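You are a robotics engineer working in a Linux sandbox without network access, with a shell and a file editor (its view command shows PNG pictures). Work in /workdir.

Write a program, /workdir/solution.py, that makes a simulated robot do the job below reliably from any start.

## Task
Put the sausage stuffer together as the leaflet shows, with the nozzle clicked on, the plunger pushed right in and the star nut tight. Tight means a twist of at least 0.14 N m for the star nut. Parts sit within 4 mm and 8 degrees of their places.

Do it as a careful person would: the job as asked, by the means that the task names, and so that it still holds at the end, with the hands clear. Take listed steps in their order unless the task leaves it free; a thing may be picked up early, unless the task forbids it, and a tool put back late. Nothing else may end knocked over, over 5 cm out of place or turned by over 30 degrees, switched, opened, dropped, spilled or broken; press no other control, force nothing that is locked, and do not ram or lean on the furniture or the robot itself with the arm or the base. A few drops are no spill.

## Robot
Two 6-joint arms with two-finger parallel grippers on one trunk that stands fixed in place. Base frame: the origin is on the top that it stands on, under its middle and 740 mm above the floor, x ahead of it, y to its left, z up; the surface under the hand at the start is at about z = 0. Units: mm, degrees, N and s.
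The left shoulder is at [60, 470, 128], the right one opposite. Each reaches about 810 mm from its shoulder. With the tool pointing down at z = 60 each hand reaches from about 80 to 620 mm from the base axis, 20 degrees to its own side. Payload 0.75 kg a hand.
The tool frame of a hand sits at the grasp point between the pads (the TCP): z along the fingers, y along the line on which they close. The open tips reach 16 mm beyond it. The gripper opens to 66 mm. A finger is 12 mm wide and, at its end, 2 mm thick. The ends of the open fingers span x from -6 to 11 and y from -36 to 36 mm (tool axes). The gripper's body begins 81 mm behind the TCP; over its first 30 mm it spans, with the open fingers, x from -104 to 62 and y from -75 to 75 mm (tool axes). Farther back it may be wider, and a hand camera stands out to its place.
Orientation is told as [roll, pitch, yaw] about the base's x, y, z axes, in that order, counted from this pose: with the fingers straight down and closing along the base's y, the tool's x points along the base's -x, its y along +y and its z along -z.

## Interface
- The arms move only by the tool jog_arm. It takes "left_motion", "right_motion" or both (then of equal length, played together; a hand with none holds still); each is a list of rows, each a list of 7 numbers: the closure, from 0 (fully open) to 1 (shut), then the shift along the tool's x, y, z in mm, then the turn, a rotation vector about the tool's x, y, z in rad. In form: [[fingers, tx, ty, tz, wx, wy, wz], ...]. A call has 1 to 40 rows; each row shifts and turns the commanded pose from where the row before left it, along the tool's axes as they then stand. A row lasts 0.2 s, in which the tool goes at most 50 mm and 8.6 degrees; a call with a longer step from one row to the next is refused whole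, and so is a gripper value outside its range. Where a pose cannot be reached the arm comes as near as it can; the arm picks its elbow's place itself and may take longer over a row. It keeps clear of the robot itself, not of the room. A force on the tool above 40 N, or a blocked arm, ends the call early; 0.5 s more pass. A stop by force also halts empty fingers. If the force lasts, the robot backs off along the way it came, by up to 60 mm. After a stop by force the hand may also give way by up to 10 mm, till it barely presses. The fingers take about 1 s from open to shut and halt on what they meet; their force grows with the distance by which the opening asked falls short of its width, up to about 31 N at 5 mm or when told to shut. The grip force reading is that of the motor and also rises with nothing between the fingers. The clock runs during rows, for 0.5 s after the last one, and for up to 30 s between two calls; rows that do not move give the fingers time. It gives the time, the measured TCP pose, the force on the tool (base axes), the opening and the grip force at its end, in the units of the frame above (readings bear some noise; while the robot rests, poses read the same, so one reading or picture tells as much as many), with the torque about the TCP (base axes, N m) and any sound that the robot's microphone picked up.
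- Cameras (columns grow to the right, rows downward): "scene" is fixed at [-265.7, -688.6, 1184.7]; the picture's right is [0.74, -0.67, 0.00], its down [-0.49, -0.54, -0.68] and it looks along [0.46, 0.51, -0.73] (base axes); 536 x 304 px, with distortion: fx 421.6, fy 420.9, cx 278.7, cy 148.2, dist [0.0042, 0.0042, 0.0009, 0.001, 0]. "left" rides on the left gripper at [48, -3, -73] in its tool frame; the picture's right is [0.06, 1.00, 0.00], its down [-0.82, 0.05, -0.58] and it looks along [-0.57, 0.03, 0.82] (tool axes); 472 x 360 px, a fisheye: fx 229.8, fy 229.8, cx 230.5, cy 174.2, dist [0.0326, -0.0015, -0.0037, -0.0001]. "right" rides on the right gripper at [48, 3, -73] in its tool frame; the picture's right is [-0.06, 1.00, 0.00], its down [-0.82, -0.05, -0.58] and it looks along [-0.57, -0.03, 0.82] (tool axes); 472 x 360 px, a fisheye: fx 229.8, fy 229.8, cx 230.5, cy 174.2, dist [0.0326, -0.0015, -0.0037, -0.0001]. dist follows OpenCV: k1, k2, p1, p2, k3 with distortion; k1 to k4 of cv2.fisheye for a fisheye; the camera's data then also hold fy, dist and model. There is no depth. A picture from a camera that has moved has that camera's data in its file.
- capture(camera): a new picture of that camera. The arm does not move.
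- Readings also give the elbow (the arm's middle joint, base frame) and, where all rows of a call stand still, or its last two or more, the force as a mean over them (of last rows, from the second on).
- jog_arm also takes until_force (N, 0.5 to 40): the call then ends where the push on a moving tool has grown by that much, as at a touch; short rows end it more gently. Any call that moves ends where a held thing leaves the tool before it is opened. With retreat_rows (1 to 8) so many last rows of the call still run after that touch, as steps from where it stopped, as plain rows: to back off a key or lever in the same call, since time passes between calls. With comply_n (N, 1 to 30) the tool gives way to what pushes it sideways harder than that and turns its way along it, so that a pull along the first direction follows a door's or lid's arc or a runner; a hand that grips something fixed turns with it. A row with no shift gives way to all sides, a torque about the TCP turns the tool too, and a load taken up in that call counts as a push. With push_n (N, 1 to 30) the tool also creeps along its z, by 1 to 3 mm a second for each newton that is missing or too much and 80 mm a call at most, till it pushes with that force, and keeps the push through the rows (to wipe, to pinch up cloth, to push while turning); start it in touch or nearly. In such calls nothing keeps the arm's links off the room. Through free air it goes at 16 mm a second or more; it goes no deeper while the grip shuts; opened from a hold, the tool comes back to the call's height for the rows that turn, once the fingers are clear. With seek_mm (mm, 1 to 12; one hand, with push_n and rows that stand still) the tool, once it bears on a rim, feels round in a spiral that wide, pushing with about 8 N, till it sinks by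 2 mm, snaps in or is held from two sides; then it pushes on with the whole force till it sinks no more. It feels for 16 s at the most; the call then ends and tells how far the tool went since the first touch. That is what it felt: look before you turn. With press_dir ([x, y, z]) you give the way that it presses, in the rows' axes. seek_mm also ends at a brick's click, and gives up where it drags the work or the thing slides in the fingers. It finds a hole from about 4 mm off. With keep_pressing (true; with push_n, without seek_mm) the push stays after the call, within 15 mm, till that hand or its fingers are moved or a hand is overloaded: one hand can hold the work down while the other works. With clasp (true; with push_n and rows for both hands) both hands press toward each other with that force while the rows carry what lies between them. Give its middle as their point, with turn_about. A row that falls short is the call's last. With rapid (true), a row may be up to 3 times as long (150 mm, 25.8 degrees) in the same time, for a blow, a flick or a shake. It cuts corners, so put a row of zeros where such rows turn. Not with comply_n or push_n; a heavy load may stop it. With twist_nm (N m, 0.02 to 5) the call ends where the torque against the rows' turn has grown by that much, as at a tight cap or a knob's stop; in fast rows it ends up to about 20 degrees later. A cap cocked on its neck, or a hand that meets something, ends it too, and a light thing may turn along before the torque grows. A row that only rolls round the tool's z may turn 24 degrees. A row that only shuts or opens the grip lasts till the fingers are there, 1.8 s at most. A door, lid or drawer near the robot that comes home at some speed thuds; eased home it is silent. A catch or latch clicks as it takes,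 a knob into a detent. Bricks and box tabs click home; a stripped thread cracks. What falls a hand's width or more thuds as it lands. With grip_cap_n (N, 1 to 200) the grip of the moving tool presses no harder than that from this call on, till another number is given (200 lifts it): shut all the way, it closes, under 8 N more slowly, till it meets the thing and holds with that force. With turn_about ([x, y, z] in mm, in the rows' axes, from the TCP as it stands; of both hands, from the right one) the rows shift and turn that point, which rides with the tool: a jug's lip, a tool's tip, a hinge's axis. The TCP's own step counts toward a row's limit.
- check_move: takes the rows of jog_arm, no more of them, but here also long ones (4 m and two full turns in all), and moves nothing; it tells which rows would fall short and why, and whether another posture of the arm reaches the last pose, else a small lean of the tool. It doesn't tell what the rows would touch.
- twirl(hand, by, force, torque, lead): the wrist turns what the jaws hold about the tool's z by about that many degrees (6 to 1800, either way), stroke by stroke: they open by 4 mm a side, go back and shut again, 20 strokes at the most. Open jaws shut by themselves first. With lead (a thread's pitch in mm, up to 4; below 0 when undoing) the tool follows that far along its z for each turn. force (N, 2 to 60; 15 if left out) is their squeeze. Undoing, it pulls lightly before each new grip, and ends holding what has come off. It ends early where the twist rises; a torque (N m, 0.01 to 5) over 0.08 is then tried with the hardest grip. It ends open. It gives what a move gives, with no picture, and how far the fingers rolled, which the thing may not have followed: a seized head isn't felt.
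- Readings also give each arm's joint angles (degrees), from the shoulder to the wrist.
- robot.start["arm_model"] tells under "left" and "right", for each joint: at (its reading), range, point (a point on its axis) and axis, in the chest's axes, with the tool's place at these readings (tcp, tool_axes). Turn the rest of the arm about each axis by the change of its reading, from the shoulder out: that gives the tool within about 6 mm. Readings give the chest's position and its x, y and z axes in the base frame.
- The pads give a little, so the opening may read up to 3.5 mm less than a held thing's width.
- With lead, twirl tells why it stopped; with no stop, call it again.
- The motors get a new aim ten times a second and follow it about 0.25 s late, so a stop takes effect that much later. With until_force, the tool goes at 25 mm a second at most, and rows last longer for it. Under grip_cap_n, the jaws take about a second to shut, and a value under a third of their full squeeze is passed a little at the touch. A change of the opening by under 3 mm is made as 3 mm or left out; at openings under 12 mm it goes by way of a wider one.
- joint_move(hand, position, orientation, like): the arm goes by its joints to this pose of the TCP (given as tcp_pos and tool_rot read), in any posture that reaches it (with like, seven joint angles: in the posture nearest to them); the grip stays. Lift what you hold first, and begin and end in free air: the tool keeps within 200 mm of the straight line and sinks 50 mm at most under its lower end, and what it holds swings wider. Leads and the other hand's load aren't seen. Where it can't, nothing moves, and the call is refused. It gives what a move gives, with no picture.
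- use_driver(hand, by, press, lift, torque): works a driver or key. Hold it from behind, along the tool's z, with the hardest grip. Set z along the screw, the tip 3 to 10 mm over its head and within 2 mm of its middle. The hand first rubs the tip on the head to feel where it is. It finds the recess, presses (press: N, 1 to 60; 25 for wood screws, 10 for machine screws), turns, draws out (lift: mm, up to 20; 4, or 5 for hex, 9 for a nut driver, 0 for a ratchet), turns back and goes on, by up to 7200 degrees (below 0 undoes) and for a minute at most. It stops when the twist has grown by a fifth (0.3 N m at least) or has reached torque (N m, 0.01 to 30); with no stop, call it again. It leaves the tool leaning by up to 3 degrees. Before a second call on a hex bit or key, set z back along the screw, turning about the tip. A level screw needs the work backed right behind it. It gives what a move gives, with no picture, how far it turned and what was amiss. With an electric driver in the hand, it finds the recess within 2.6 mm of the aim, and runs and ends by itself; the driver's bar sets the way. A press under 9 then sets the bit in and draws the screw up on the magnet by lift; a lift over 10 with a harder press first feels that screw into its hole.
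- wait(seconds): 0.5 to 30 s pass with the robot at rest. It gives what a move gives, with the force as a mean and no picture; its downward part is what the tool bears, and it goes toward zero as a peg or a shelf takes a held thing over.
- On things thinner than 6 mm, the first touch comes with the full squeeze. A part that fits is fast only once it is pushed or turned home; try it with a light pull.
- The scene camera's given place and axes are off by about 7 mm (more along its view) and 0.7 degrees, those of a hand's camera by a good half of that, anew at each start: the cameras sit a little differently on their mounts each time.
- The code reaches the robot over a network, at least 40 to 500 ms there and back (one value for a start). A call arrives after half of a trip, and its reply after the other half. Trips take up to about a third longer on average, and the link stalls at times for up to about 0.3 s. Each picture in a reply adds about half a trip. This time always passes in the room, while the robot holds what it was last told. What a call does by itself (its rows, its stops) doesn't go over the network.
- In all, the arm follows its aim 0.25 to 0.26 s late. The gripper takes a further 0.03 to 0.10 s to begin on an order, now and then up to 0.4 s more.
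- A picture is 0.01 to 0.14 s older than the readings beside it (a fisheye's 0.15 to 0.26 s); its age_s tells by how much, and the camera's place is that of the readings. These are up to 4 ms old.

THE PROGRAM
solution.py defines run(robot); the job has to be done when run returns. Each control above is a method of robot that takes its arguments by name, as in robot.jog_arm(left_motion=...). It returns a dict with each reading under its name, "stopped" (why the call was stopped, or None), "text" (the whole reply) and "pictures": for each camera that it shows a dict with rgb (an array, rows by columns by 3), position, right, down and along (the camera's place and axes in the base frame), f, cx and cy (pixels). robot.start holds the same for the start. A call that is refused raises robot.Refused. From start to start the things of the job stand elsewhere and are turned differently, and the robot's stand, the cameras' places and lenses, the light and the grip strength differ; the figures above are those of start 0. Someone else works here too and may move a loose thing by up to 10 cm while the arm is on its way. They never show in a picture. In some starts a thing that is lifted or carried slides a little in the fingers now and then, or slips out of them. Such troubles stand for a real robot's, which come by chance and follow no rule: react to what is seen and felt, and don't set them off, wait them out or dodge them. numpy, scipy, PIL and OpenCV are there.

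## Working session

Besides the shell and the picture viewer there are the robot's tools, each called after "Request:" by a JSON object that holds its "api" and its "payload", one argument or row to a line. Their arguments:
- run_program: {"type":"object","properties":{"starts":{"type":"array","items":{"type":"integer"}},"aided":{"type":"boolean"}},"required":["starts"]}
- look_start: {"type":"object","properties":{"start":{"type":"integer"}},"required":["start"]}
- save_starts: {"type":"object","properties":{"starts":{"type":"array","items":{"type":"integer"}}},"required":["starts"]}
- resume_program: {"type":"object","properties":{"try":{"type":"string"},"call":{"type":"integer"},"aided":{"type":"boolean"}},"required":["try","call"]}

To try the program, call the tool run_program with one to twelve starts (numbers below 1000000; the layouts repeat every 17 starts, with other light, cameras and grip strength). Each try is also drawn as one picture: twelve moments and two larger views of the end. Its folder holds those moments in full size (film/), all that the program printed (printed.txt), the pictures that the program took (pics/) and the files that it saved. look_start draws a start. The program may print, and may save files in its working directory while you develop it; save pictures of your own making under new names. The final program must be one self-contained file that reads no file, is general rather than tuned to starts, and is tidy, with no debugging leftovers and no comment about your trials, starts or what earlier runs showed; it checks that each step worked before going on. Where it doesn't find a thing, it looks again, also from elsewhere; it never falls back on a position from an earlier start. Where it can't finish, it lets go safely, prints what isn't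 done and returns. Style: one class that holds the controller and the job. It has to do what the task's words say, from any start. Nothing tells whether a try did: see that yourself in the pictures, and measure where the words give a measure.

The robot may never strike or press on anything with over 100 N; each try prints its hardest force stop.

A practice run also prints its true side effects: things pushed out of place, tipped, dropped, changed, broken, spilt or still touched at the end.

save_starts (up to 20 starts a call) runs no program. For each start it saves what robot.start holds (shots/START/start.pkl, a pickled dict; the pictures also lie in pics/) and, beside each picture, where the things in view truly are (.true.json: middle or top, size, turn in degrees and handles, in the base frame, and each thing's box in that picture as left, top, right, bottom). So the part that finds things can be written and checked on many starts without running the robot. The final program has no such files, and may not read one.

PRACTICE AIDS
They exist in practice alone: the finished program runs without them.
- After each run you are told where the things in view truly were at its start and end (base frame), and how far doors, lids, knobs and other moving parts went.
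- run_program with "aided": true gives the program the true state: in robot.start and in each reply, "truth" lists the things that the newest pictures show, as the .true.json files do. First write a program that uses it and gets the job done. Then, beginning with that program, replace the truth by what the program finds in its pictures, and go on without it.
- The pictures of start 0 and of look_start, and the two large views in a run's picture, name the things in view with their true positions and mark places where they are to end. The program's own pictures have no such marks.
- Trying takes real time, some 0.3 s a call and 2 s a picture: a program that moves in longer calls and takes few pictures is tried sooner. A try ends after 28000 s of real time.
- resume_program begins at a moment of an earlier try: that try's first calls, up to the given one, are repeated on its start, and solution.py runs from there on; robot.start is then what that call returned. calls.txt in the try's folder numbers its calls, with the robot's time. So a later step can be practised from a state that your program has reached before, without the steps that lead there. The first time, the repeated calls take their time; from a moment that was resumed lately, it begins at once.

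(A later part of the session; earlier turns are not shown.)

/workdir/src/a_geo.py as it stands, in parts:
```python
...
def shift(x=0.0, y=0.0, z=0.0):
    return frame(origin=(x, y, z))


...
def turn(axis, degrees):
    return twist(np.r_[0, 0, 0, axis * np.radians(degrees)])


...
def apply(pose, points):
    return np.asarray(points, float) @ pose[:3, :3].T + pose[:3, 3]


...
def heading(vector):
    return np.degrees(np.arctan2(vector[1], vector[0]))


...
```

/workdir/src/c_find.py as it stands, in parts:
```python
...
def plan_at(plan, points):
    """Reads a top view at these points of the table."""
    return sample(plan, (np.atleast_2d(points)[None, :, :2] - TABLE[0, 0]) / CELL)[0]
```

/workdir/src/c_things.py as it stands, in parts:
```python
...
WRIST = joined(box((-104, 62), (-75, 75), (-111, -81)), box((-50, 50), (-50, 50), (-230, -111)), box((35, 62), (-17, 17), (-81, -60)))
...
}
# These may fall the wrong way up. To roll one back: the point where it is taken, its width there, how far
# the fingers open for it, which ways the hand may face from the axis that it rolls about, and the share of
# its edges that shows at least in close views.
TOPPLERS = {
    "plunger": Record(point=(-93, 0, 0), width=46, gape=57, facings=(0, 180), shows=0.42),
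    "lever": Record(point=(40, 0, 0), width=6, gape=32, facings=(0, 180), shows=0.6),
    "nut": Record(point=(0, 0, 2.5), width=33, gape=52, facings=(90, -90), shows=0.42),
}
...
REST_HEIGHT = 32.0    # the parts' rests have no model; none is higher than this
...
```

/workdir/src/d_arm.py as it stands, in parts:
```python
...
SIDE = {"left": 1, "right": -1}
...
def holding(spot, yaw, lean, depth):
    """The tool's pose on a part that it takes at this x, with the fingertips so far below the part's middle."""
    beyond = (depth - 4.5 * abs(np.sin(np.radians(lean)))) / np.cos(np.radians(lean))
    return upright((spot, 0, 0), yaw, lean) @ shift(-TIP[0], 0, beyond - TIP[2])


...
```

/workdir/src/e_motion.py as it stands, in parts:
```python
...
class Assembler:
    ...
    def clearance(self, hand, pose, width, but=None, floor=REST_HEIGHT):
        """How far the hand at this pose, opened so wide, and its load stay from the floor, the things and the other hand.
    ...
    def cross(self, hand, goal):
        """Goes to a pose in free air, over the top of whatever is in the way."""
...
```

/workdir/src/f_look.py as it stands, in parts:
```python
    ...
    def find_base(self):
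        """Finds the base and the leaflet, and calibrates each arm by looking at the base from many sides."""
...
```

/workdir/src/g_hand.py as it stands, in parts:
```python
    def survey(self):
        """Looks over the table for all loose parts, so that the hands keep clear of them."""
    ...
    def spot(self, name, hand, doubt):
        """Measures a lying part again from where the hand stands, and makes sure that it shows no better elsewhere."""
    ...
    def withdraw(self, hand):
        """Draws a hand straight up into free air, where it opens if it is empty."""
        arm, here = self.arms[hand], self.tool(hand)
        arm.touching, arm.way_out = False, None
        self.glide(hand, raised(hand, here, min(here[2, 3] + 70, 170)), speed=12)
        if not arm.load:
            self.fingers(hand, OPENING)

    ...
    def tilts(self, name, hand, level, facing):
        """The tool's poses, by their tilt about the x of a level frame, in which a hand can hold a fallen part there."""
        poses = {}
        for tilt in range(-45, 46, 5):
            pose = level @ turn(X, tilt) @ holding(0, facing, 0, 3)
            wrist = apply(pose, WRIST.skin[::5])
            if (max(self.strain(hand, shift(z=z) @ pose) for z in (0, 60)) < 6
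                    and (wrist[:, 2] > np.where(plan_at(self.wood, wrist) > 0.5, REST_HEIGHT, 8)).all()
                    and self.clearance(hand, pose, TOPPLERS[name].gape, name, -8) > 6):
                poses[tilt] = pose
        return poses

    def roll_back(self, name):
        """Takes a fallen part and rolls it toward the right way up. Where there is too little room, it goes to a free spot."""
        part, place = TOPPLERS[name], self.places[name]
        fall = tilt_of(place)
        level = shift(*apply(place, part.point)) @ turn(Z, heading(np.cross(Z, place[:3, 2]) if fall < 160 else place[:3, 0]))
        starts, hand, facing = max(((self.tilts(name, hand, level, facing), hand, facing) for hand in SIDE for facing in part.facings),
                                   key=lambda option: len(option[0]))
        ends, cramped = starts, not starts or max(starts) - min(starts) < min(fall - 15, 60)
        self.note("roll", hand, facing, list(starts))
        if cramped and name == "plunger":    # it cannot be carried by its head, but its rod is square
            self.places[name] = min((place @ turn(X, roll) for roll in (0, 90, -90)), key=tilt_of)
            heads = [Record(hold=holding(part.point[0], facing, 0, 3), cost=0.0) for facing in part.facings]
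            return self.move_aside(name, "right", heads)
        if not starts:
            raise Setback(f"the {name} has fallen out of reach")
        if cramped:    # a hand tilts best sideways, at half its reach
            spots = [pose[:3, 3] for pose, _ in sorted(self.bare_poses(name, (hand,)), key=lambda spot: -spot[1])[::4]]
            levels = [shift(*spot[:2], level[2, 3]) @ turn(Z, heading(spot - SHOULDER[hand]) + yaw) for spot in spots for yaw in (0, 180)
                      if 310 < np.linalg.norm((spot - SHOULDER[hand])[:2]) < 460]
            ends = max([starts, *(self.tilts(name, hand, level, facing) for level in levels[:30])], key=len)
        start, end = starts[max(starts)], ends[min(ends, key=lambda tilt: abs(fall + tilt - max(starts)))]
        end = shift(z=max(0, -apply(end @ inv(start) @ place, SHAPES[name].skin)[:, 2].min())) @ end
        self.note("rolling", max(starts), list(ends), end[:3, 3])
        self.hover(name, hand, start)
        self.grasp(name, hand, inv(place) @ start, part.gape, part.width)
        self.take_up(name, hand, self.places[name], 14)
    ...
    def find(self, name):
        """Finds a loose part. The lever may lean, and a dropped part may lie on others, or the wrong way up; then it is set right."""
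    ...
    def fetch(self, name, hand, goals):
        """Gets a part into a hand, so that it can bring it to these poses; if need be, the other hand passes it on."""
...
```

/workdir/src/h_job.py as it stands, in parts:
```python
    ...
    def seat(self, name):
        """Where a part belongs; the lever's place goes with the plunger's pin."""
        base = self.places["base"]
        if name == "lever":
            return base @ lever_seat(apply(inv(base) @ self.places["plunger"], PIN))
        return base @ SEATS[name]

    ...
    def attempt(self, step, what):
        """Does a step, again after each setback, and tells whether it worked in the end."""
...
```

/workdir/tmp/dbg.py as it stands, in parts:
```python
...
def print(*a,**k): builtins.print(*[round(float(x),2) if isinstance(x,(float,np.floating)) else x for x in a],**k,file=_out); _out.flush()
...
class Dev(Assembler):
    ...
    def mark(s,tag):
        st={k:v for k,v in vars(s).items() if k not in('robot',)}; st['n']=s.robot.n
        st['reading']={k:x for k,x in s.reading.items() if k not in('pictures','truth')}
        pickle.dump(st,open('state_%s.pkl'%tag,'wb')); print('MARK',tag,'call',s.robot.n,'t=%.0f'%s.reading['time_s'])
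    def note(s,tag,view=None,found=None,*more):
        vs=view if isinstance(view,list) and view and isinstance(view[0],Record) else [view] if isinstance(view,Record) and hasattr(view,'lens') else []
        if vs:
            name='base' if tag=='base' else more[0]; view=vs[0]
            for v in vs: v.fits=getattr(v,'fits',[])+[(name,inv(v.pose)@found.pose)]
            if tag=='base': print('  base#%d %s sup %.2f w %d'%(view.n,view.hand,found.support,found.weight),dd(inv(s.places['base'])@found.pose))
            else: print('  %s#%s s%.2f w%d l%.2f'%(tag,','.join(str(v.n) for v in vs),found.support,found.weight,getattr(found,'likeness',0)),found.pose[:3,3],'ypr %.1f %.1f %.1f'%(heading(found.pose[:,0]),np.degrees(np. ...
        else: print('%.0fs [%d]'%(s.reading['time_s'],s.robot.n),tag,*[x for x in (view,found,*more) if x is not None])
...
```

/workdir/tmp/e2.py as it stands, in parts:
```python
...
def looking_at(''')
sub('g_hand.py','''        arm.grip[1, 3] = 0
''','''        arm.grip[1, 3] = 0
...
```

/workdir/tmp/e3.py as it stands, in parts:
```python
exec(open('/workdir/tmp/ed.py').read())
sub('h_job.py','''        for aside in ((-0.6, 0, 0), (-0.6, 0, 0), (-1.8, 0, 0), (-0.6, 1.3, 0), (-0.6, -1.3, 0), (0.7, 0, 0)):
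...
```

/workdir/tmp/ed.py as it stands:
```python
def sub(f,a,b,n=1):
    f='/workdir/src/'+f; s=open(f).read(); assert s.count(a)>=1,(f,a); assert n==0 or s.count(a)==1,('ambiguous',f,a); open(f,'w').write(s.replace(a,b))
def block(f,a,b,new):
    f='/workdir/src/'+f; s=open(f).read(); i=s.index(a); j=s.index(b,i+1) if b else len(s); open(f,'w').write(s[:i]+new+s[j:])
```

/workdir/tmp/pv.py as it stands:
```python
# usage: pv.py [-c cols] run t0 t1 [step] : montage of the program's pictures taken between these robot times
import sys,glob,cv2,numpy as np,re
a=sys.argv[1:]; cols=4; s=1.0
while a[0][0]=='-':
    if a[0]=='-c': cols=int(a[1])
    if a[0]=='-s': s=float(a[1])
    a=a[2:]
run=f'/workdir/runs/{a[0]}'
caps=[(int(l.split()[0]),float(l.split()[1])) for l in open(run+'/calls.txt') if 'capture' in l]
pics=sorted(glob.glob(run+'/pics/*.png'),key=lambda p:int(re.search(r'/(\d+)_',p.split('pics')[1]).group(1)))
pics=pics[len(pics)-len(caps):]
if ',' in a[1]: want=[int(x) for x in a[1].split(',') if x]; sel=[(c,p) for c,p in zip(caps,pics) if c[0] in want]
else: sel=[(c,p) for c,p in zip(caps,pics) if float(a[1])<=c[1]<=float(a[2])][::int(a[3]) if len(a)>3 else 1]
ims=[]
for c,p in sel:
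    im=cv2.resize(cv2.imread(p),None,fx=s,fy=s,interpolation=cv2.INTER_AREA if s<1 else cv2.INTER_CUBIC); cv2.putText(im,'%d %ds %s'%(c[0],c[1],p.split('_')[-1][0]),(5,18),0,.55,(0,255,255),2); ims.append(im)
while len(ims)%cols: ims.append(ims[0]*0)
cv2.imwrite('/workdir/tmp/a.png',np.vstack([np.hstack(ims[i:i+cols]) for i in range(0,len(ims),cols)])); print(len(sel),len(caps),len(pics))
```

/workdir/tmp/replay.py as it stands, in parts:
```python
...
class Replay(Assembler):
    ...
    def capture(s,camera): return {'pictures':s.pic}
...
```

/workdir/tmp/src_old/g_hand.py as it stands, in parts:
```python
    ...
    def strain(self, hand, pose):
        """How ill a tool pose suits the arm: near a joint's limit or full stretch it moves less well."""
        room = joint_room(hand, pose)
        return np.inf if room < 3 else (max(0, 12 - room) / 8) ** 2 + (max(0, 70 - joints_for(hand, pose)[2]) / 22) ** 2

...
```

```bash
cd /workdir; grep -n capture runs/077_start127/calls.txt | awk '{printf "%s:%s ",$1,$2}' | sed 's/[0-9]*://' | cut -c1-4000; echo; python3 tmp/pv.py -c 4 -s 0.8 077_start127 640 860
```

```text
5:11.6 8:8:16.1 11:11:20.2 14:14:25.7 17:17:29.1 20:20:34.0 23:23:37.8 26:26:42.9 31:31:54.4 34:34:58.5 37:37:63.8 40:40:67.9 44:44:73.2 47:47:78.9 50:50:83.8 53:53:89.5 56:56:93.5 60:60:98.8 63:63:103.0 66:66:107.3 69:69:122.0 73:73:129.1 77:77:134.3 80:80:138.0 87:87:146.0 92:92:153.8 104:104:164.5 110:110:169.4 118:118:176.4 124:124:184.2 127:127:190.3 130:130:195.1 134:134:202.4 147:147:213.6 150:150:216.3 156:156:222.8 159:159:226.4 165:165:231.9 187:187:259.4 191:191:269.1 195:195:277.4 200:200:282.5 203:203:285.4 213:213:295.9 218:218:303.1 222:222:309.5 224:224:310.9 235:235:320.8 237:237:322.1 242:242:326.3 244:244:327.7 262:262:343.8 264:264:345.2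 273:273:360.1 289:289:382.4 292:292:389.4 296:296:397.3 299:299:404.1 302:302:411.2 306:306:420.4 311:311:439.9 319:319:447.3 326:326:453.2 334:334:461.2 347:347:482.4 350:350:486.8 353:353:491.7 356:356:498.0 361:361:516.1 365:365:531.5 368:368:538.6 371:371:543.8 374:374:550.1 377:377:569.0 380:380:576.0 384:384:583.8 393:393:600.5 396:396:605.8 399:399:611.3 402:402:617.8 405:405:626.2 408:408:635.7 411:411:640.8 414:414:647.8 417:417:670.5 420:420:677.8 429:429:696.8 432:432:702.0 435:435:707.1 438:438:715.4 441:441:721.7 444:444:728.2 447:447:732.9 450:450:739.0 453:453:762.7 456:456:769.9 459:459:779.1 462:462:787.4 465:465:795.8 468:468:802.1 471:471:808.4 474:474:813.7 477:477:820.5 480:480:844.7 483:483:851.7 493:493:871.3 496:496:876.3 499:499:881.1 502:502:888.6 505:505:895.1 508:508:901.8 511:511:906.9 514:514:914.3 517:517:940.1 520:520:947.1 524:524:955.4 531:531:964.2 536:536:970.2 556:556:1000.5 559:559:1010.0 562:562:1017.7 565:565:1026.1 568:568:1031.1 571:571:1037.8 574:574:1063.9 577:577:1071.4 580:580:1079.9 583:583:1087.7 586:586:1098.4 589:589:1107.3 592:592:1119.0 596:596:1129.5 599:599:1137.2 602:602:1144.6 606:606:1155.8 609:609:1162.6 612:612:1167.1 615:615:1174.1 618:618:1201.3 621:621:1208.4 625:625:1219.5 634:634:1235.2 638:638:1241.5 641:641:1247.3 644:644:1255.2 647:647:1262.3 650:650:1268.7 653:653:1273.8 656:656:1281.9 659:659:1309.6 662:662:1317.0 671:671:1335.4 674:674:1340.8 677:677:1346.4 680:680:1354.0 683:683:1361.4 686:686:1368.2 689:689:1373.1 692:692:1380.5 695:695:1406.7 698:698:1414.8 708:708:1435.0 711:711:1440.2 714:714:1445.1 717:717:1452.6 720:720:1461.9 723:723:1472.3 726:726:1476.5 729:729:1483.3 732:732:1507.1 735:735:1513.6 739:739:1521.6 748:748:1537.7 752:752:1543.4 755:755:1548.8 758:758:1556.6 761:761:1565.8 764:764:1575.5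 767:767:1580.8 770:770:1588.4 773:773:1614.7 776:776:1621.7 780:780:1629.7 789:789:1646.0 793:793:1651.7 796:796:1657.0 799:799:1664.5 802:802:1673.6 805:805:1684.0 808:808:1689.2 811:811:1695.6 814:814:1722.0 817:817:1728.7 

23 193 193
```

View /workdir/runs/077_start127/film.png

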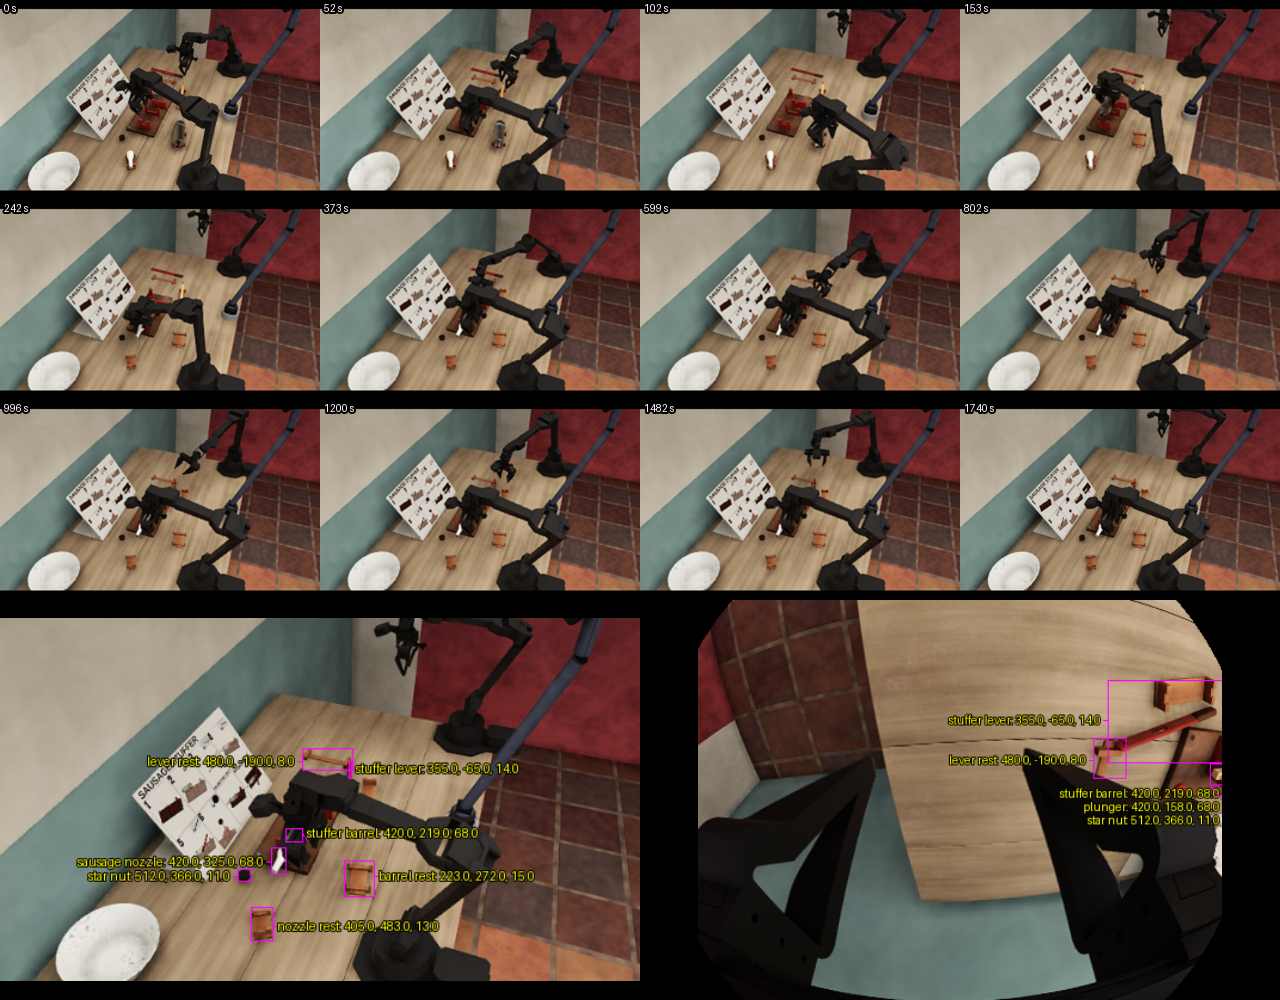

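```bash
cd /workdir; python3 tmp/pv.py -c 4 -s 0.9 077_start127 480 700
```

```text
23 193 193
```

View /workdir/tmp/a.png

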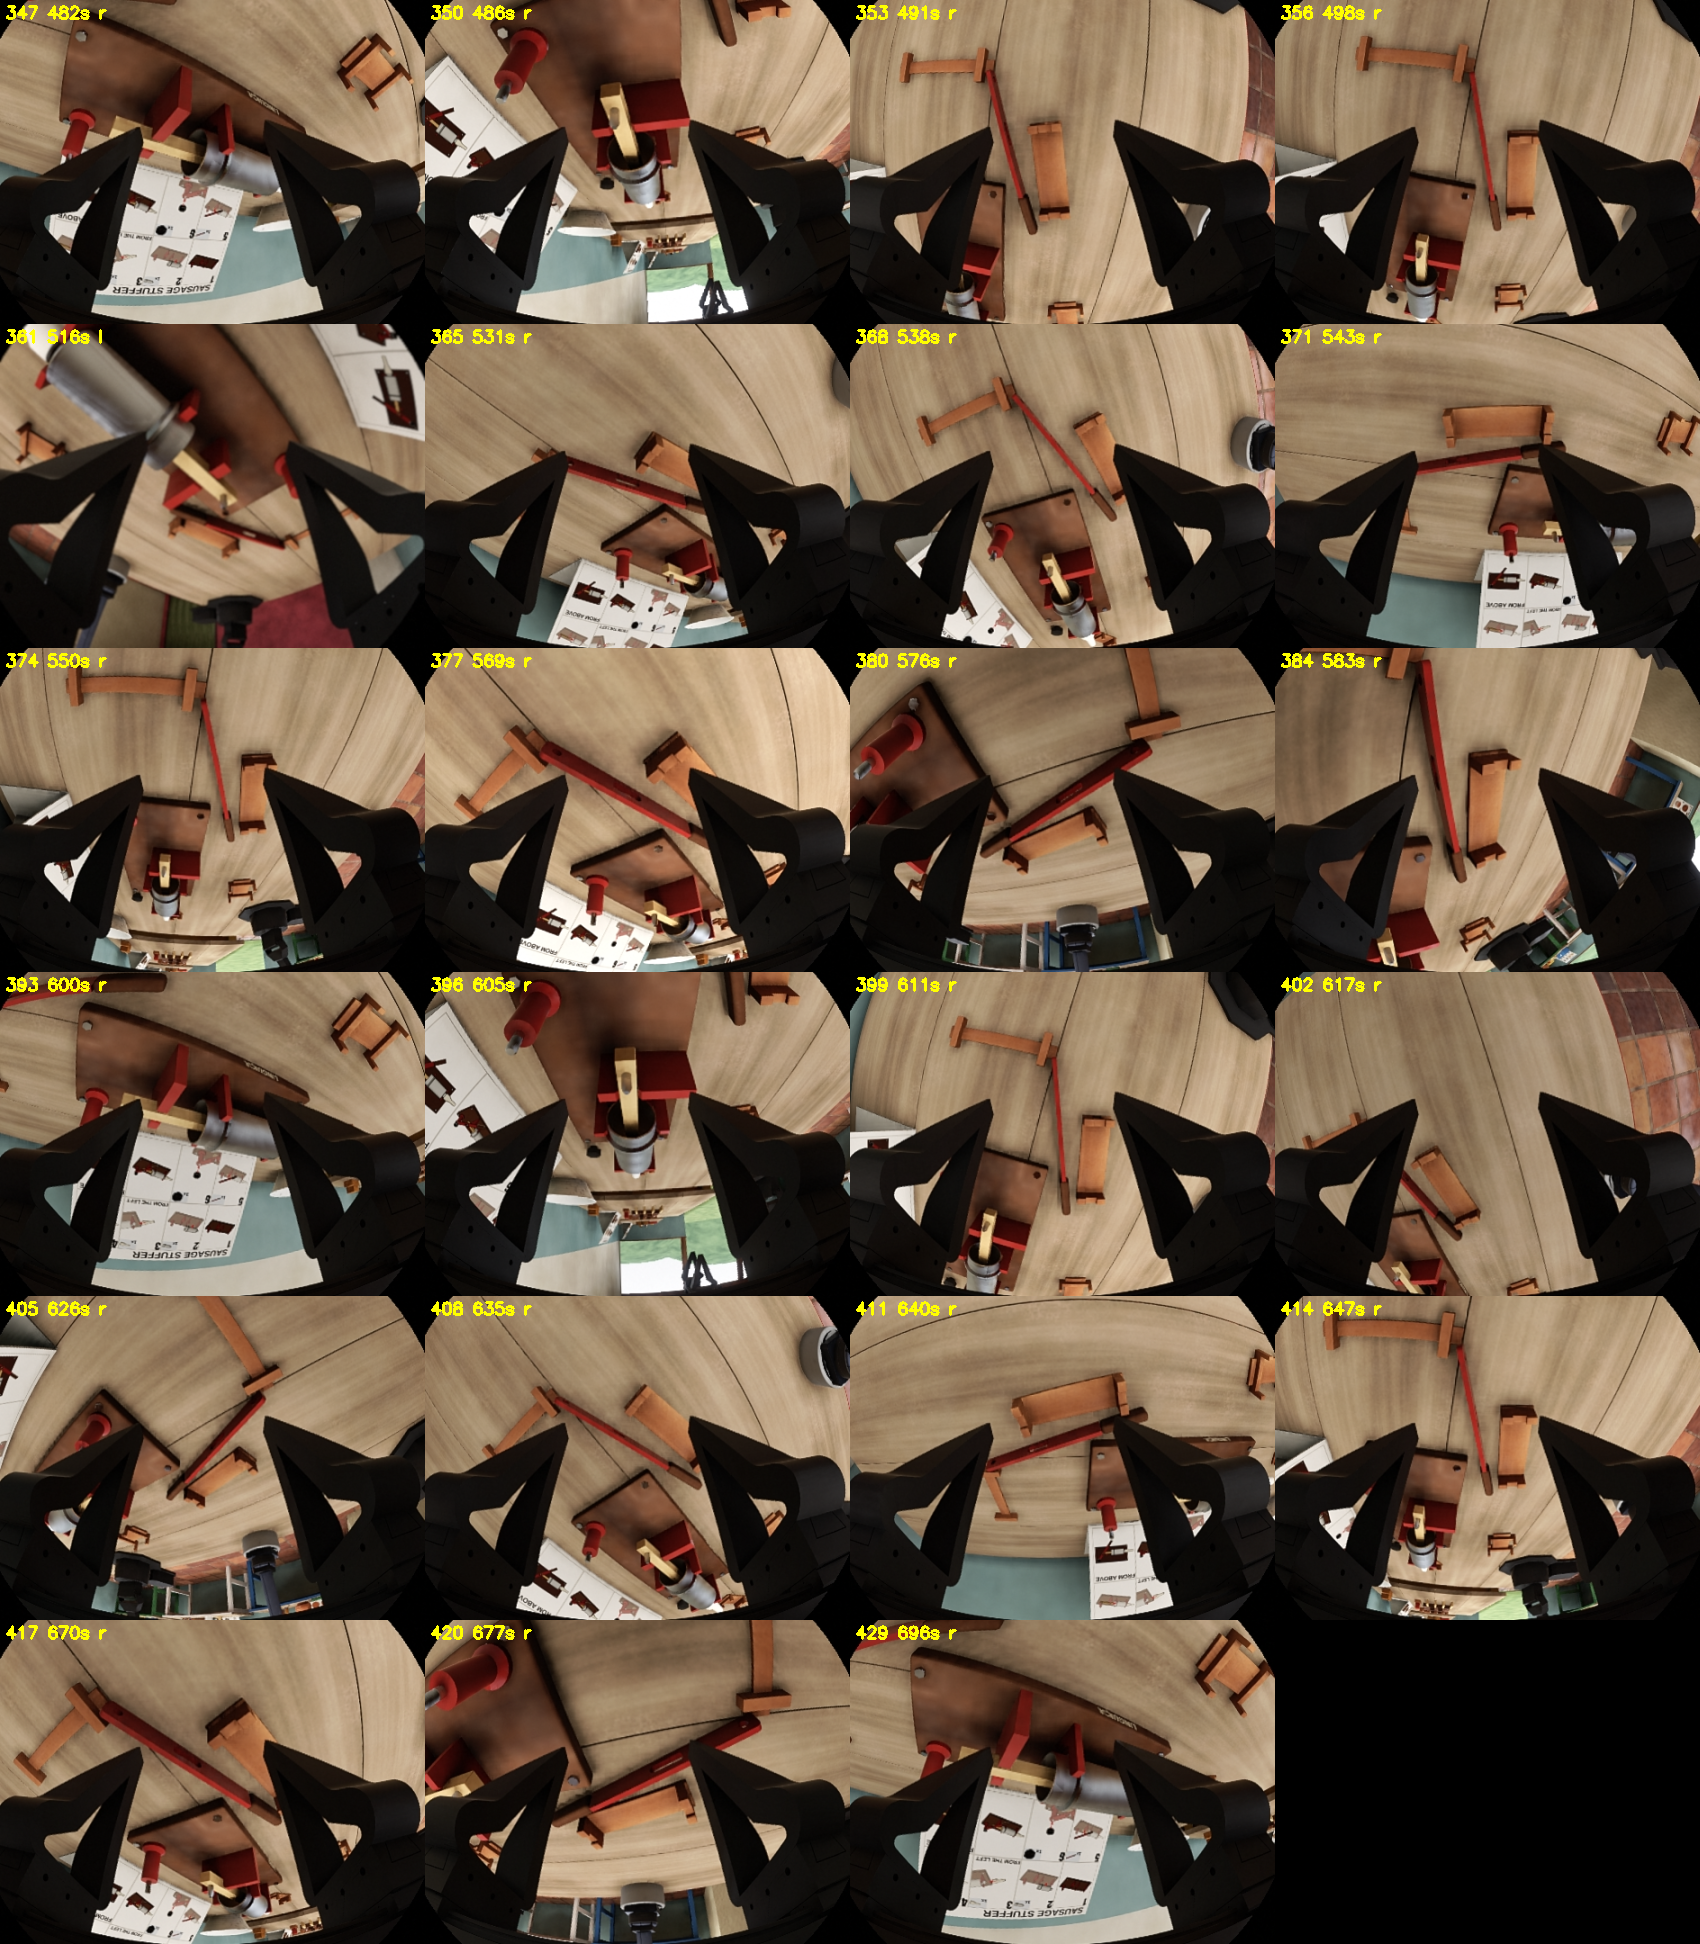

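```bash
cd /workdir; cat mk.sh; echo ---; cat tmp/dbg.py; echo ---; cat tmp/x3.py; echo ---; ls -t tmp/x*.py | head -8; echo; cat tmp/replay.py | head -40
```

```text
cd /workdir; cat src/a_geo.py src/b_shape.py src/c_things.py src/c_vision.py src/c_find.py src/[d-h]_*.py "$@" > solution.py; python3 -m py_compile solution.py
---


import pickle, time as _time, base64, zlib, traceback
np.set_printoptions(suppress=True,linewidth=200,precision=1)
def dd(T): return untwist(T)*[1,1,1,57.3,57.3,57.3]
import builtins
_out=open('dbg.txt','w')
def print(*a,**k): builtins.print(*[round(float(x),2) if isinstance(x,(float,np.floating)) else x for x in a],**k,file=_out); _out.flush()
class Proxy:
    def __init__(s,r): s._r=r; s.n=0; s.start=r.start; s.Refused=r.Refused; s.calls=[]
    def __getattr__(s,k):
        f=getattr(s._r,k)
        def g(**a):
            r=f(**a); s.n+=1
            s.calls.append((s.n,k,a,{q:x for q,x in r.items() if q not in('pictures','truth')}))
            extra=[l for l in r['text'].split('\n') if not l.startswith(('time_s','left_','right_','chest','left joints','right joints'))]
            if (extra and k!='capture') or r['stopped']: print('   [%d] TEXT'%s.n,r['stopped'],extra)
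            return r
        return g
class Dev(Assembler):
    log=[]
    def __init__(s,robot):
        super().__init__(Proxy(robot))
        if 'STATE' in globals():
            st=pickle.loads(zlib.decompress(base64.b64decode(STATE))); s.robot.n=st.pop('n'); vars(s).update(st)
            s.reading=s.robot._r.start
            if 'left_tcp_pos' not in s.reading: s.reading=st['reading']
    def mark(s,tag):
        st={k:v for k,v in vars(s).items() if k not in('robot',)}; st['n']=s.robot.n
        st['reading']={k:x for k,x in s.reading.items() if k not in('pictures','truth')}
        pickle.dump(st,open('state_%s.pkl'%tag,'wb')); print('MARK',tag,'call',s.robot.n,'t=%.0f'%s.reading['time_s'])
    def note(s,tag,view=None,found=None,*more):
        vs=view if isinstance(view,list) and view and isinstance(view[0],Record) else [view] if isinstance(view,Record) and hasattr(view,'lens') else []
        if vs:
            name='base' if tag=='base' else more[0]; view=vs[0]
            for v in vs: v.fits=getattr(v,'fits',[])+[(name,inv(v.pose)@found.pose)]
            if tag=='base': print('  base#%d %s sup %.2f w %d'%(view.n,view.hand,found.support,found.weight),dd(inv(s.places['base'])@found.pose))
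            else: print('  %s#%s s%.2f w%d l%.2f'%(tag,','.join(str(v.n) for v in vs),found.support,found.weight,getattr(found,'likeness',0)),found.pose[:3,3],'ypr %.1f %.1f %.1f'%(heading(found.pose[:,0]),np.degrees(np.arcsin(found.pose[2,0])),np.degrees(np.arcsin(found.pose[2,1]))),*more)
        else: print('%.0fs [%d]'%(s.reading['time_s'],s.robot.n),tag,*[x for x in (view,found,*more) if x is not None])
    def snap(s,hand):
        v=super().snap(hand); v.n=len(s.log); v.reading={k:x for k,x in s.reading.items() if k!='pictures'}; v.places=dict(s.places)
        v.arms=pickle.loads(pickle.dumps(s.arms)); s.log.append(v)
        for o in s.log[:-(17 if "leaflet" not in s.places else 7)]:
            if o.light is not None: o.colour=o.light=o.edge_maps=o.tones=None
        return v
    def dump(s):
        for v in s.log: v.colour=v.light=v.edge_maps=v.tones=None
        pickle.dump(dict(views=s.log,places=s.places,arms=s.arms,calls=s.robot.calls),open('log.pkl','wb'))
def run(robot):
    a=Dev(robot); t=_time.process_time()
    try: script(a)
    except Exception: print(traceback.format_exc()); builtins.print(traceback.format_exc()[-300:])
    finally: a.dump(); print('cpu',_time.process_time()-t,'rss MB',__import__('resource').getrusage(0).ru_maxrss/1024)
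---
def script(a): a.run()
---
tmp/xl.py
tmp/xd.py
tmp/x4.py
tmp/xs.py
tmp/xg.py
tmp/xf.py
tmp/xe.py
tmp/xc.py

# offline replay of a tidy run's pictures; needs a dev log of the same start for the cameras' places on the hands
exec(open('/workdir/tmp/dev.py').read())
import re
class Replay(Assembler):
    def __init__(s,run,devrun):
        d=pickle.load(open(f'/workdir/runs/{devrun}/log.pkl','rb'))
        s.on={h:next(v.on_hand for v in d['views'] if v.hand==h) for h in SIDE}
        s.pics=[p for p in sorted(glob.glob(f'/workdir/runs/{run}/pics/*.png'),key=lambda p:int(os.path.basename(p).split('_')[0])) if not os.path.basename(p).startswith('000_')]
        s.cur={}; s.width={'left':65.9,'right':65.9}; s.log=[]
        for h in SIDE: s.put(h,upright((300,SIDE[h]*440,260)))
        super().__init__(Record(start=s.cur,wait=s.wait,capture=s.capture,Refused=KeyError))
    def put(s,h,T):
        s.cur[h+'_tcp_pos']=T[:3,3]; s.cur[h+'_tool_rot']=Rotation.from_matrix((T@turn(Y,180))[:3,:3]).as_euler('xyz',degrees=True); s.cur[h+'_grip_width']=s.width[h]
    def wait(s,seconds):
        p=s.pics.pop(0); j=json.load(open(p[:-3]+'json')); j['rgb']=cv2.imread(p)[:,:,::-1].copy(); h=p.split('_')[-1][:-4]
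        s.pic={h:j}; s.name=os.path.basename(p); s.put(h,make_view(j).read@inv(s.on[h]))
        if not s.arms[OTHER[h]].load: s.put(OTHER[h],upright((300,SIDE[OTHER[h]]*440,260)))
        return s.cur
    def capture(s,camera): return {'pictures':s.pic}
    def aim_at(s,*a,**k): pass
    def park(s,*a): pass
    def mark(s,*a): pass
    def snap(s,h):
        v=super().snap(h); s.log.append(v); return v
    def note(s,tag,*a):
        if tag in('fingers','base'): return
        print(s.name,tag,*[('s%.2f w%d'%(x.support,x.weight),x.pose[:3,3]) if hasattr(x,'support') else x for x in a if not hasattr(x,'lens') and not isinstance(x,list)])
```

```bash
cd /workdir; for f in tmp/x10.py tmp/x11.py; do echo "--- $f"; cut -c1-220 $f | head -50; done; sed -n 325,350p runs/077_start127/calls.txt | tr '\n' ';'
```

```text
--- tmp/x10.py
def tr(a,*names):
    r=a.robot._r.capture(camera='left'); a.robot.n+=1
    t=r['truth']; t=t['things'] if isinstance(t,dict) else t
    print('   TRUTH',[(x['name'],x['centre'],x.get('tilt')) for x in t if any(n in x['name'] and 'rest' not in x['name'] for n in names)])
def script(self):
        hand, seat = "left", self.seat("nozzle")
        arm, mouth = self.arms[hand], (42.5, 0, 0)
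        self.attempt(lambda: self.fetch("nozzle", hand, [seat, seat @ shift(-30, 0, 30)]),'fetch')
        seat = self.seat("nozzle")
        self.travel(hand, seat @ shift(-45, 0, 25) @ inv(arm.grip))
        self.orient(hand)
        self.bring(hand, seat @ shift(-26, 0, 0), mouth, (1, 1))
        self.orient(hand)
        self.bring(hand, seat @ shift(-19, 0, 0), mouth, (0.9, 0.9))
        self.mark('before')
        for depth in (16, 13, 10, 7):
            self.settle(hand, seat @ shift(-depth) @ inv(arm.grip), apply(arm.grip, mouth), (0.8, 0.8), tries=3, spare=np.inf)
            arm.touching = True
            self.note("enter", depth, dd(self.held(hand, seat)), self.reading[hand + "_force"])
        self.orient(hand); self.note("seen", dd(self.held(hand, seat))); tr(self,'nozzle','barrel')
        arm.touching, arm.way_out, self.clicked = True, -35 * seat[:3, 0], False
        for force in (7, 11, 15, 18, 22, 25, 28):
            depth = self.held(hand, seat)[0, 3]
            self.press(hand, seat @ shift(min(depth + 2, 0)) @ inv(arm.grip), apply(arm.grip, mouth), force * seat[:3, 0] - force / 10 * Z)
            self.note("push", force, dd(self.held(hand, seat)), self.reading[hand + "_force"])
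            b,g=arm.bias,arm.grip
            self.orient(hand); self.note("seen", dd(self.held(hand, seat))); tr(self,'nozzle','barrel'); arm.bias,arm.grip=b,g
            if self.clicked and force>=25: break
        self.release(hand); tr(self,'nozzle','barrel')
        self.check_nozzle(); tr(self,'nozzle','barrel')
        self.attempt(self.fit_plunger,'plunger')
--- tmp/x11.py
import re
def script(a):
    for h in SIDE: a.park(h)
    res=[]
    for hand in ('right','left'):
      a.travel(hand,upright(SHOULDER[hand]*(1,1,0)+(300,-SIDE[hand]*150,200),-SIDE[hand]*30))
      start=chain(hand,a.joints(hand))[0]
      for r,z,lean,yaw in itertools.product((230,290,350,410,470,540),(20,110,220),(0,25),(0,90,180,-90)):
        if hand=='left' and (z!=110 or yaw not in(0,90)): continue
        if lean==0 and yaw in(180,): continue
        ws=np.arange(40,116,2.5)
        poses=[upright(SHOULDER[hand]*(1,1,0)+(r*np.cos(np.radians(w)),-SIDE[hand]*r*np.sin(np.radians(w)),z),-SIDE[hand]*(w+min(yaw,160)),lean) for w in ws]
        js=joints_for(hand,poses[0])
        if min((js-JOINT_RANGE[0]).min(),(JOINT_RANGE[1]-js).min())<0: continue
        ps=[start]+poses
        rows=[[0.]+list(map(float,untwist(inv(p)@q))) for p,q in zip(ps,ps[1:])]
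        try: t=a.robot._r.check_move(**{hand+'_motion':rows})['text']
        except Exception as e: t='EXC '+str(e)
        res.append((hand,r,z,lean,yaw,poses,t))
      a.park(hand)
    pickle.dump(res,open('probe.pkl','wb'))
325 453.1 s wait;326 453.2 s capture;327 454.2 s jog_arm;328 455.0 s jog_arm;329 455.8 s jog_arm;330 456.6 s jog_arm;331 458.1 s jog_arm;332 460.1 s jog_arm;333 461.2 s wait;334 461.2 s capture;335 463.1 s jog_arm;336 467.7 s jog_arm;337 468.9 s jog_arm;338 469.7 s jog_arm;339 470.8 s jog_arm;340 472.4 s jog_arm;341 474.0 s jog_arm;342 475.6 s jog_arm;343 476.6 s jog_arm;344 480.3 s jog_arm;345 481.3 s jog_arm;346 482.4 s wait;347 482.4 s capture;348 485.7 s jog_arm;349 486.7 s wait;350 486.8 s capture;
```

```bash
cd /workdir; for f in tmp/xd.py tmp/x4.py tmp/xs.py tmp/xg.py tmp/xf.py tmp/xe.py tmp/xc.py; do echo "--- $f"; cut -c1-200 $f | head -36; done; cat tmp/dev.py | head -30; ls runs | grep -E "start(8|25|42|59|76|93|110|127)$"; cat runs/076_start117/printed.txt
```

```text
--- tmp/xd.py
INJ={'barrel','plunger','lever','nut'}; SKIP=('tighten_nut',); SEED=0; ATTEMPTS=6
--- tmp/x4.py
ATTEMPTS=4
def script(a): a.run()
--- tmp/xs.py
def script(a):
    """whole job; plunger and lever swing once in the fingers, by a weak grip for a moment"""
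    gauge,count=Assembler.gauge,{}
    def g2(s,hand,views):
        arm=a.arms[hand]; name=arm.load
        count[name]=count.get(name,0)+1
        if name in INJ and count[name]==1:
            here=a.tool(hand); a.glide(hand,raised(hand,here,here[2,3]+INJ[name]),speed=15)
            for cap in (CAP,200):
                a.reading=a.robot.jog_arm(**{hand+'_motion':[[1,0,0,0,0,0,0]]*8},grip_cap_n=cap)
                print('Setback INJECT',name,cap,a.reading[hand+'_grip_width'],a.reading[hand+'_finger_force'])
            views=[a.snap(hand)]
        return gauge(s,hand,views)
    type(a).gauge=g2
    type(a).start_nut=type(a).tighten_nut=type(a).clear_nut=lambda s: None
    a.run()
INJ={'plunger':90,'lever':60}; CAP=2
--- tmp/xg.py
def script(a):
    a.find_base(); a.survey(); a.mark('survey')
    a.locate('barrel'); a.mark('located')
    print({h:m.offsets for h,m in a.arms.items()})
    for k,p in a.places.items(): print(k,p[:3,3],heading(p[:,0]))
    seat=a.seat('barrel'); holds=a.holds('barrel','left',[seat,shift(z=60)@seat])
    plans=a.grips('barrel','left',a.places['barrel'],holds,range(-30,31,5))
    print(len(holds),len(plans))
    for p in plans[:20]: print(p.cost,dd(p.take),joints_for('left',p.tool),a.clearance('left',p.tool,66,'barrel',0))
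--- tmp/xf.py
def script(a):
    """whole job; each step with a part fails once while the watcher stands by, or when the part hangs over its seat"""
    orient,seen,count=a.orient,set(),{}
    pick=int(a.robot.start['left_tcp_pos'][0]*10)%3
    def o2(*hands):
        views=orient(*hands)
        name=a.arms[hands[0]].load
        import inspect
        callers=[f.function for f in inspect.stack()]
        if name and not {'pass_on','roll_back'}&set(callers):
            count[name]=count.get(name,0)+1
            if count[name]==1+(pick+len(name))%2:
                print('Setback INJECT',name,hands); raise Setback('injected')
        return views
    type(a).orient=lambda s,*k: o2(*k)
    a.run()
--- tmp/xe.py
def script(a):
    """whole job; the lever is pulled outward before it is let go, and each first check fails"""
    rel,sits,seen=a.release,a.sits,set()
    def release(hand,width=None):
        arm=a.arms[hand]
        if arm.load=='lever' and width==34 and 'pull' not in seen:
            seen.add('pull'); print('Setback INJECT pull')
            S=shift(*apply(a.places['base'],STUD))
            a.glide(hand,S@turn(Z,5)@inv(S)@a.tool(hand),speed=5)
        rel(hand,width)
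    def s2(name,*k):
        r=sits(name,*k)
        if name not in seen: seen.add(name); print('Setback INJECT doubt',name,r); return False
        return r
    type(a).release=lambda s,*k: release(*k); type(a).sits=lambda s,*k: s2(*k)
    a.run()
--- tmp/xc.py
def script(a):
    """drop nut and plunger several times, and recover"""
    def truth(name):
        r=a.robot.capture(camera='scene')
        print('Setback TRUTH',name,[(t['centre'],t['yaw'],t['tilt']) for t in r['truth'] if t['name'].endswith(name)])
    if 'leaflet' not in a.places:
        a.find_base(); a.survey(); a.mark('survey')
    for k,name in enumerate(('plunger','nut','plunger','nut','plunger','nut')):
        first=[True]
        def step():
            if first: hand='left' if a.places[name][1,3]>0 else 'right'
            a.empty_hands(); a.find(name)
            for hand in sorted(SIDE,key=lambda h:-SIDE[h]*a.places[name][1,3]):
                holds=a.holds(name,hand); plan=a.plan_grip(name,hand,holds)
                if plan: break
            else: raise Setback('no grip')
            if not first: truth(name); return
            a.pick(name,hand,plan,holds)
            first.pop(); print('Setback INJECT drop',name)
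            a.glide(hand,shift(z=-12-4*k)@a.tool(hand),speed=15)
            a.fingers(hand,66); a.fingers(hand,0); truth(name)
            raise Setback('dropped')
        ok=a.attempt(step,name); print('Setback RESULT',name,ok); a.mark('d%d'%k)
        if not ok: break
    a.attempt(a.finish,'finish')
import sys,pickle,glob,time
sys.path.insert(0,'/workdir/tmp')
from mont import mont
ORDER=['a_geo','b_shape','c_things','c_vision','c_find','d_arm','e_motion','f_look','g_hand','h_job']
import os
for _f in ORDER:
    if os.path.exists(f'/workdir/src/{_f}.py') and _f<'e': exec(compile(open(f'/workdir/src/{_f}.py').read(),_f,'exec'))
exec(compile(''.join(open(f'/workdir/src/{_f}.py').read() for _f in ORDER if _f>='e' and os.path.exists(f'/workdir/src/{_f}.py')),'cls','exec'))
np.set_printoptions(suppress=True,linewidth=200,precision=2)
def draw(view,items,s=2,gamma=.75,hiders=(),mask=True,crop=None):
    im=cv2.resize(np.ascontiguousarray(view.lens['rgb'][:,:,::-1]),None,fx=s,fy=s,interpolation=cv2.INTER_CUBIC)
    im=(255*(im/255.)**gamma).astype(np.uint8)
    if mask:
        b=cv2.resize(view.blocked,None,fx=s,fy=s,interpolation=cv2.INTER_NEAREST); im[(b-cv2.erode(b,np.ones((2,2))))>0]=(255,0,255)
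    for k,(m,T) in enumerate(items):
        v=seen_edges(view,m,T,[it for j,it in enumerate(items) if j!=k]+list(hiders))
        for p in v.pixels: cv2.circle(im,tuple(np.round(((p+.5)*s-.5)*16).astype(int)),int(6+2*s),[(0,255,0),(255,255,0),(0,255,255),(255,128,0)][k%4],-1,cv2.LINE_AA,4)
    if crop is not None:
        c,r=crop; c=project(view,apply(inv(view.pose),c)); r=np.ones(2,int)*r
        x,y=np.clip(c,r,np.array([472,360])-r).astype(int); im=im[(y-r[1])*s:(y+r[1])*s,(x-r[0])*s:(x+r[0])*s]
    return np.ascontiguousarray(im[::-1,::-1])
def readpose(r,h): return frame(Rotation.from_euler('xyz',r[h+'_tool_rot'],degrees=True).as_matrix(),r[h+'_tcp_pos'])@turn(Y,180)
def dd(T): return untwist(T)*[1,1,1,57.3,57.3,57.3]
import json
NAMES={'stuffer barrel':'barrel','plunger':'plunger','stuffer lever':'lever','sausage nozzle':'nozzle','star nut':'nut','leaflet':'leaflet'}
def truth_of(st):
    out={}
    for f in glob.glob(f'/workdir/shots/{st%17}/pics/*.true.json'):
        for t in json.load(open(f))['things']: out[NAMES.get(t['name'],t['name'])]=t
    return out
030_start8
033_start25
035_start42
045_start59
053_start76
065_start93
075_start110
077_start127
Setback while putting the lever on: stopped in row 7 (right hand): the held thing left the tool; the commanded pose is now the measured one
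Setback while putting the lever on: the lever has fallen out of reach
Setback while putting the lever on: the lever does not lie the right way up
The stuffer is put together.
```

```bash
cd /workdir; python3 - <<'E'
exec(open('tmp/ed.py').read())
sub('c_things.py',"""To roll one back: the point where it is taken, its width there, how far
# the fingers open for it, which ways""","""To roll one back: the points where it may be taken, its width there, how far
# the fingers open for it, which ways""")
sub('c_things.py','Record(point=(-93, 0, 0),','Record(points=[(-93, 0, 0)],')
sub('c_things.py','Record(point=(40, 0, 0),','Record(points=[(x, 0, 0) for x in (40, 18, -4, -28)],')
sub('c_things.py','Record(point=(0, 0, 2.5),','Record(points=[(0, 0, 2.5)],')
sub('g_hand.py','''        poses = {}
        for tilt in range(-45, 46, 5):
            pose = level @ turn(X, tilt) @ holding(0, facing, 0, 3)
            wrist = apply(pose, WRIST.skin[::5])
            if (max(self.strain(hand, shift(z=z) @ pose) for z in (0, 60)) < 6
                    and (wrist[:, 2] > np.where(plan_at(self.wood, wrist) > 0.5, REST_HEIGHT, 8)).all()
                    and self.clearance(hand, pose, TOPPLERS[name].gape, name, -8) > 6):
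''','''        poses, gape = {}, TOPPLERS[name].gape
        knuckles = [(x, side * (gape / 2 + y), z) for x in (-8, 14) for y, z in ((14, -12), (21, -25)) for side in (1, -1)]
        for tilt in range(-45, 46, 5):
            pose = level @ turn(X, tilt) @ holding(0, facing, 0, 3)
            wrist = apply(pose, WRIST.skin[::5])
            bulges = np.r_[wrist, apply(pose, knuckles)]
            if (max(self.strain(hand, shift(z=z) @ pose) for z in (0, 60)) < 6 and wrist[:, 2].min() > 8
                    and ((bulges[:, 2] > REST_HEIGHT) | (plan_at(self.wood, bulges) < 0.5)).all()
                    and self.clearance(hand, pose, gape, name, -8) > 6):
''')
sub('g_hand.py','''        level = shift(*apply(place, part.point)) @ turn(Z, heading(np.cross(Z, place[:3, 2]) if fall < 160 else place[:3, 0]))
        starts, hand, facing = max(((self.tilts(name, hand, level, facing), hand, facing) for hand in SIDE for facing in part.facings),
                                   key=lambda option: len(option[0]))
''','''        axis = turn(Z, heading(np.cross(Z, place[:3, 2]) if fall < 160 else place[:3, 0]))
        options = [(self.tilts(name, hand, shift(*point) @ axis, facing), hand, facing, point[2])
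                   for point in apply(place, part.points) for hand in SIDE for facing in part.facings]
        self.note("options", [(o[1], o[2], list(o[0])) for o in options if o[0]])
        starts, hand, facing, height = max(options, key=lambda option: len(option[0]) * self.chance.uniform(0.8, 1))
''')
sub('g_hand.py','holding(part.point[0], facing, 0, 3)','holding(part.points[0][0], facing, 0, 3)')
sub('g_hand.py','shift(*spot[:2], level[2, 3])','shift(*spot[:2], height)')
E
grep -n "part.point\b\|\.point\b" src/*.py
cat > tmp/xr.py <<'E'
def script(a):
    def truth():
        r=a.robot.capture(camera='right')
        print('Setback TRUTH',[(t['name'],t['centre'],t['yaw'],t.get('tilt')) for t in r.get('truth',[]) if 'lever' in t['name'] or 'rest' in t['name']])
    if 'base' not in a.places:
        for h in SIDE: a.withdraw(h)
        a.find_base()
        for n in ('barrel','nozzle','plunger'): a.places[n]=a.seat(n)
        a.clicked=True
        a.survey(); a.mark('survey')
    def step():
        a.wary=True
        try: a.find('lever')
        finally: truth()
        hand='right'; a.fetch('lever',hand,[shift(z=h)@a.seat('lever') for h in (0,50)])
    print('Setback RESULT',a.attempt(step,'lever'))
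ATTEMPTS=3
E
sh mk.sh tmp/dbg.py tmp/xr.py; python3 tmp/pv.py -c 5 -s 0.7 077_start125 700 1500 3
```

```text
30 246 246
```

Request:
{"api": "resume_program", "payload": {
  "try": "077_start127",
  "call": 345,
  "aided": true
}}

```text
start 127: the program ran to its end; ended at 821 s after 179 calls; force stops 0; side effects: none; picture: runs/078_start127/film.png
truly, at the start (base frame, mm): stuffer barrel middle [226.0, 270.0, 42.0], turned 13.0 degrees; plunger middle [308.0, -53.0, 33.0], turned -78.0 degrees; stuffer lever middle [486.0, -273.0, 6.0], turned 174.0 degrees; sausage nozzle middle [402.0, 488.0, 30.0], turned -81.0 degrees; star nut middle [512.0, 366.0, 11.0], turned 94.0 degrees; plunger rest middle [306.0, -46.0, 14.0], turned -78.0 degrees; nozzle rest middle [405.0, 483.0, 13.0], turned -61.0 degrees; barrel rest middle [222.0, 272.0, 15.0], turned -77.0 degrees; lever rest middle [480.0, -190.0, 8.0], turned 180.0 degrees; leaflet middle [700.0, 200.0, 133.0], turned -90.0 degrees
truly, at the end (base frame, mm): stuffer barrel middle [420.0, 219.0, 68.0], turned -1.0 degrees; plunger middle [420.0, 158.0, 68.0], turned -90.0 degrees; stuffer lever middle [353.0, -311.0, 6.0], turned -152.0 degrees; sausage nozzle middle [420.0, 325.0, 68.0], turned 0.0 degrees; star nut middle [512.0, 366.0, 11.0], turned 94.0 degrees; lever rest middle [480.0, -191.0, 8.0], turned -179.0 degrees; nozzle rest middle [405.0, 483.0, 13.0], turned -61.0 degrees; barrel rest middle [223.0, 272.0, 15.0], turned -77.0 degrees; plunger rest middle [291.0, -49.0, 14.0], turned -77.0 degrees
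```

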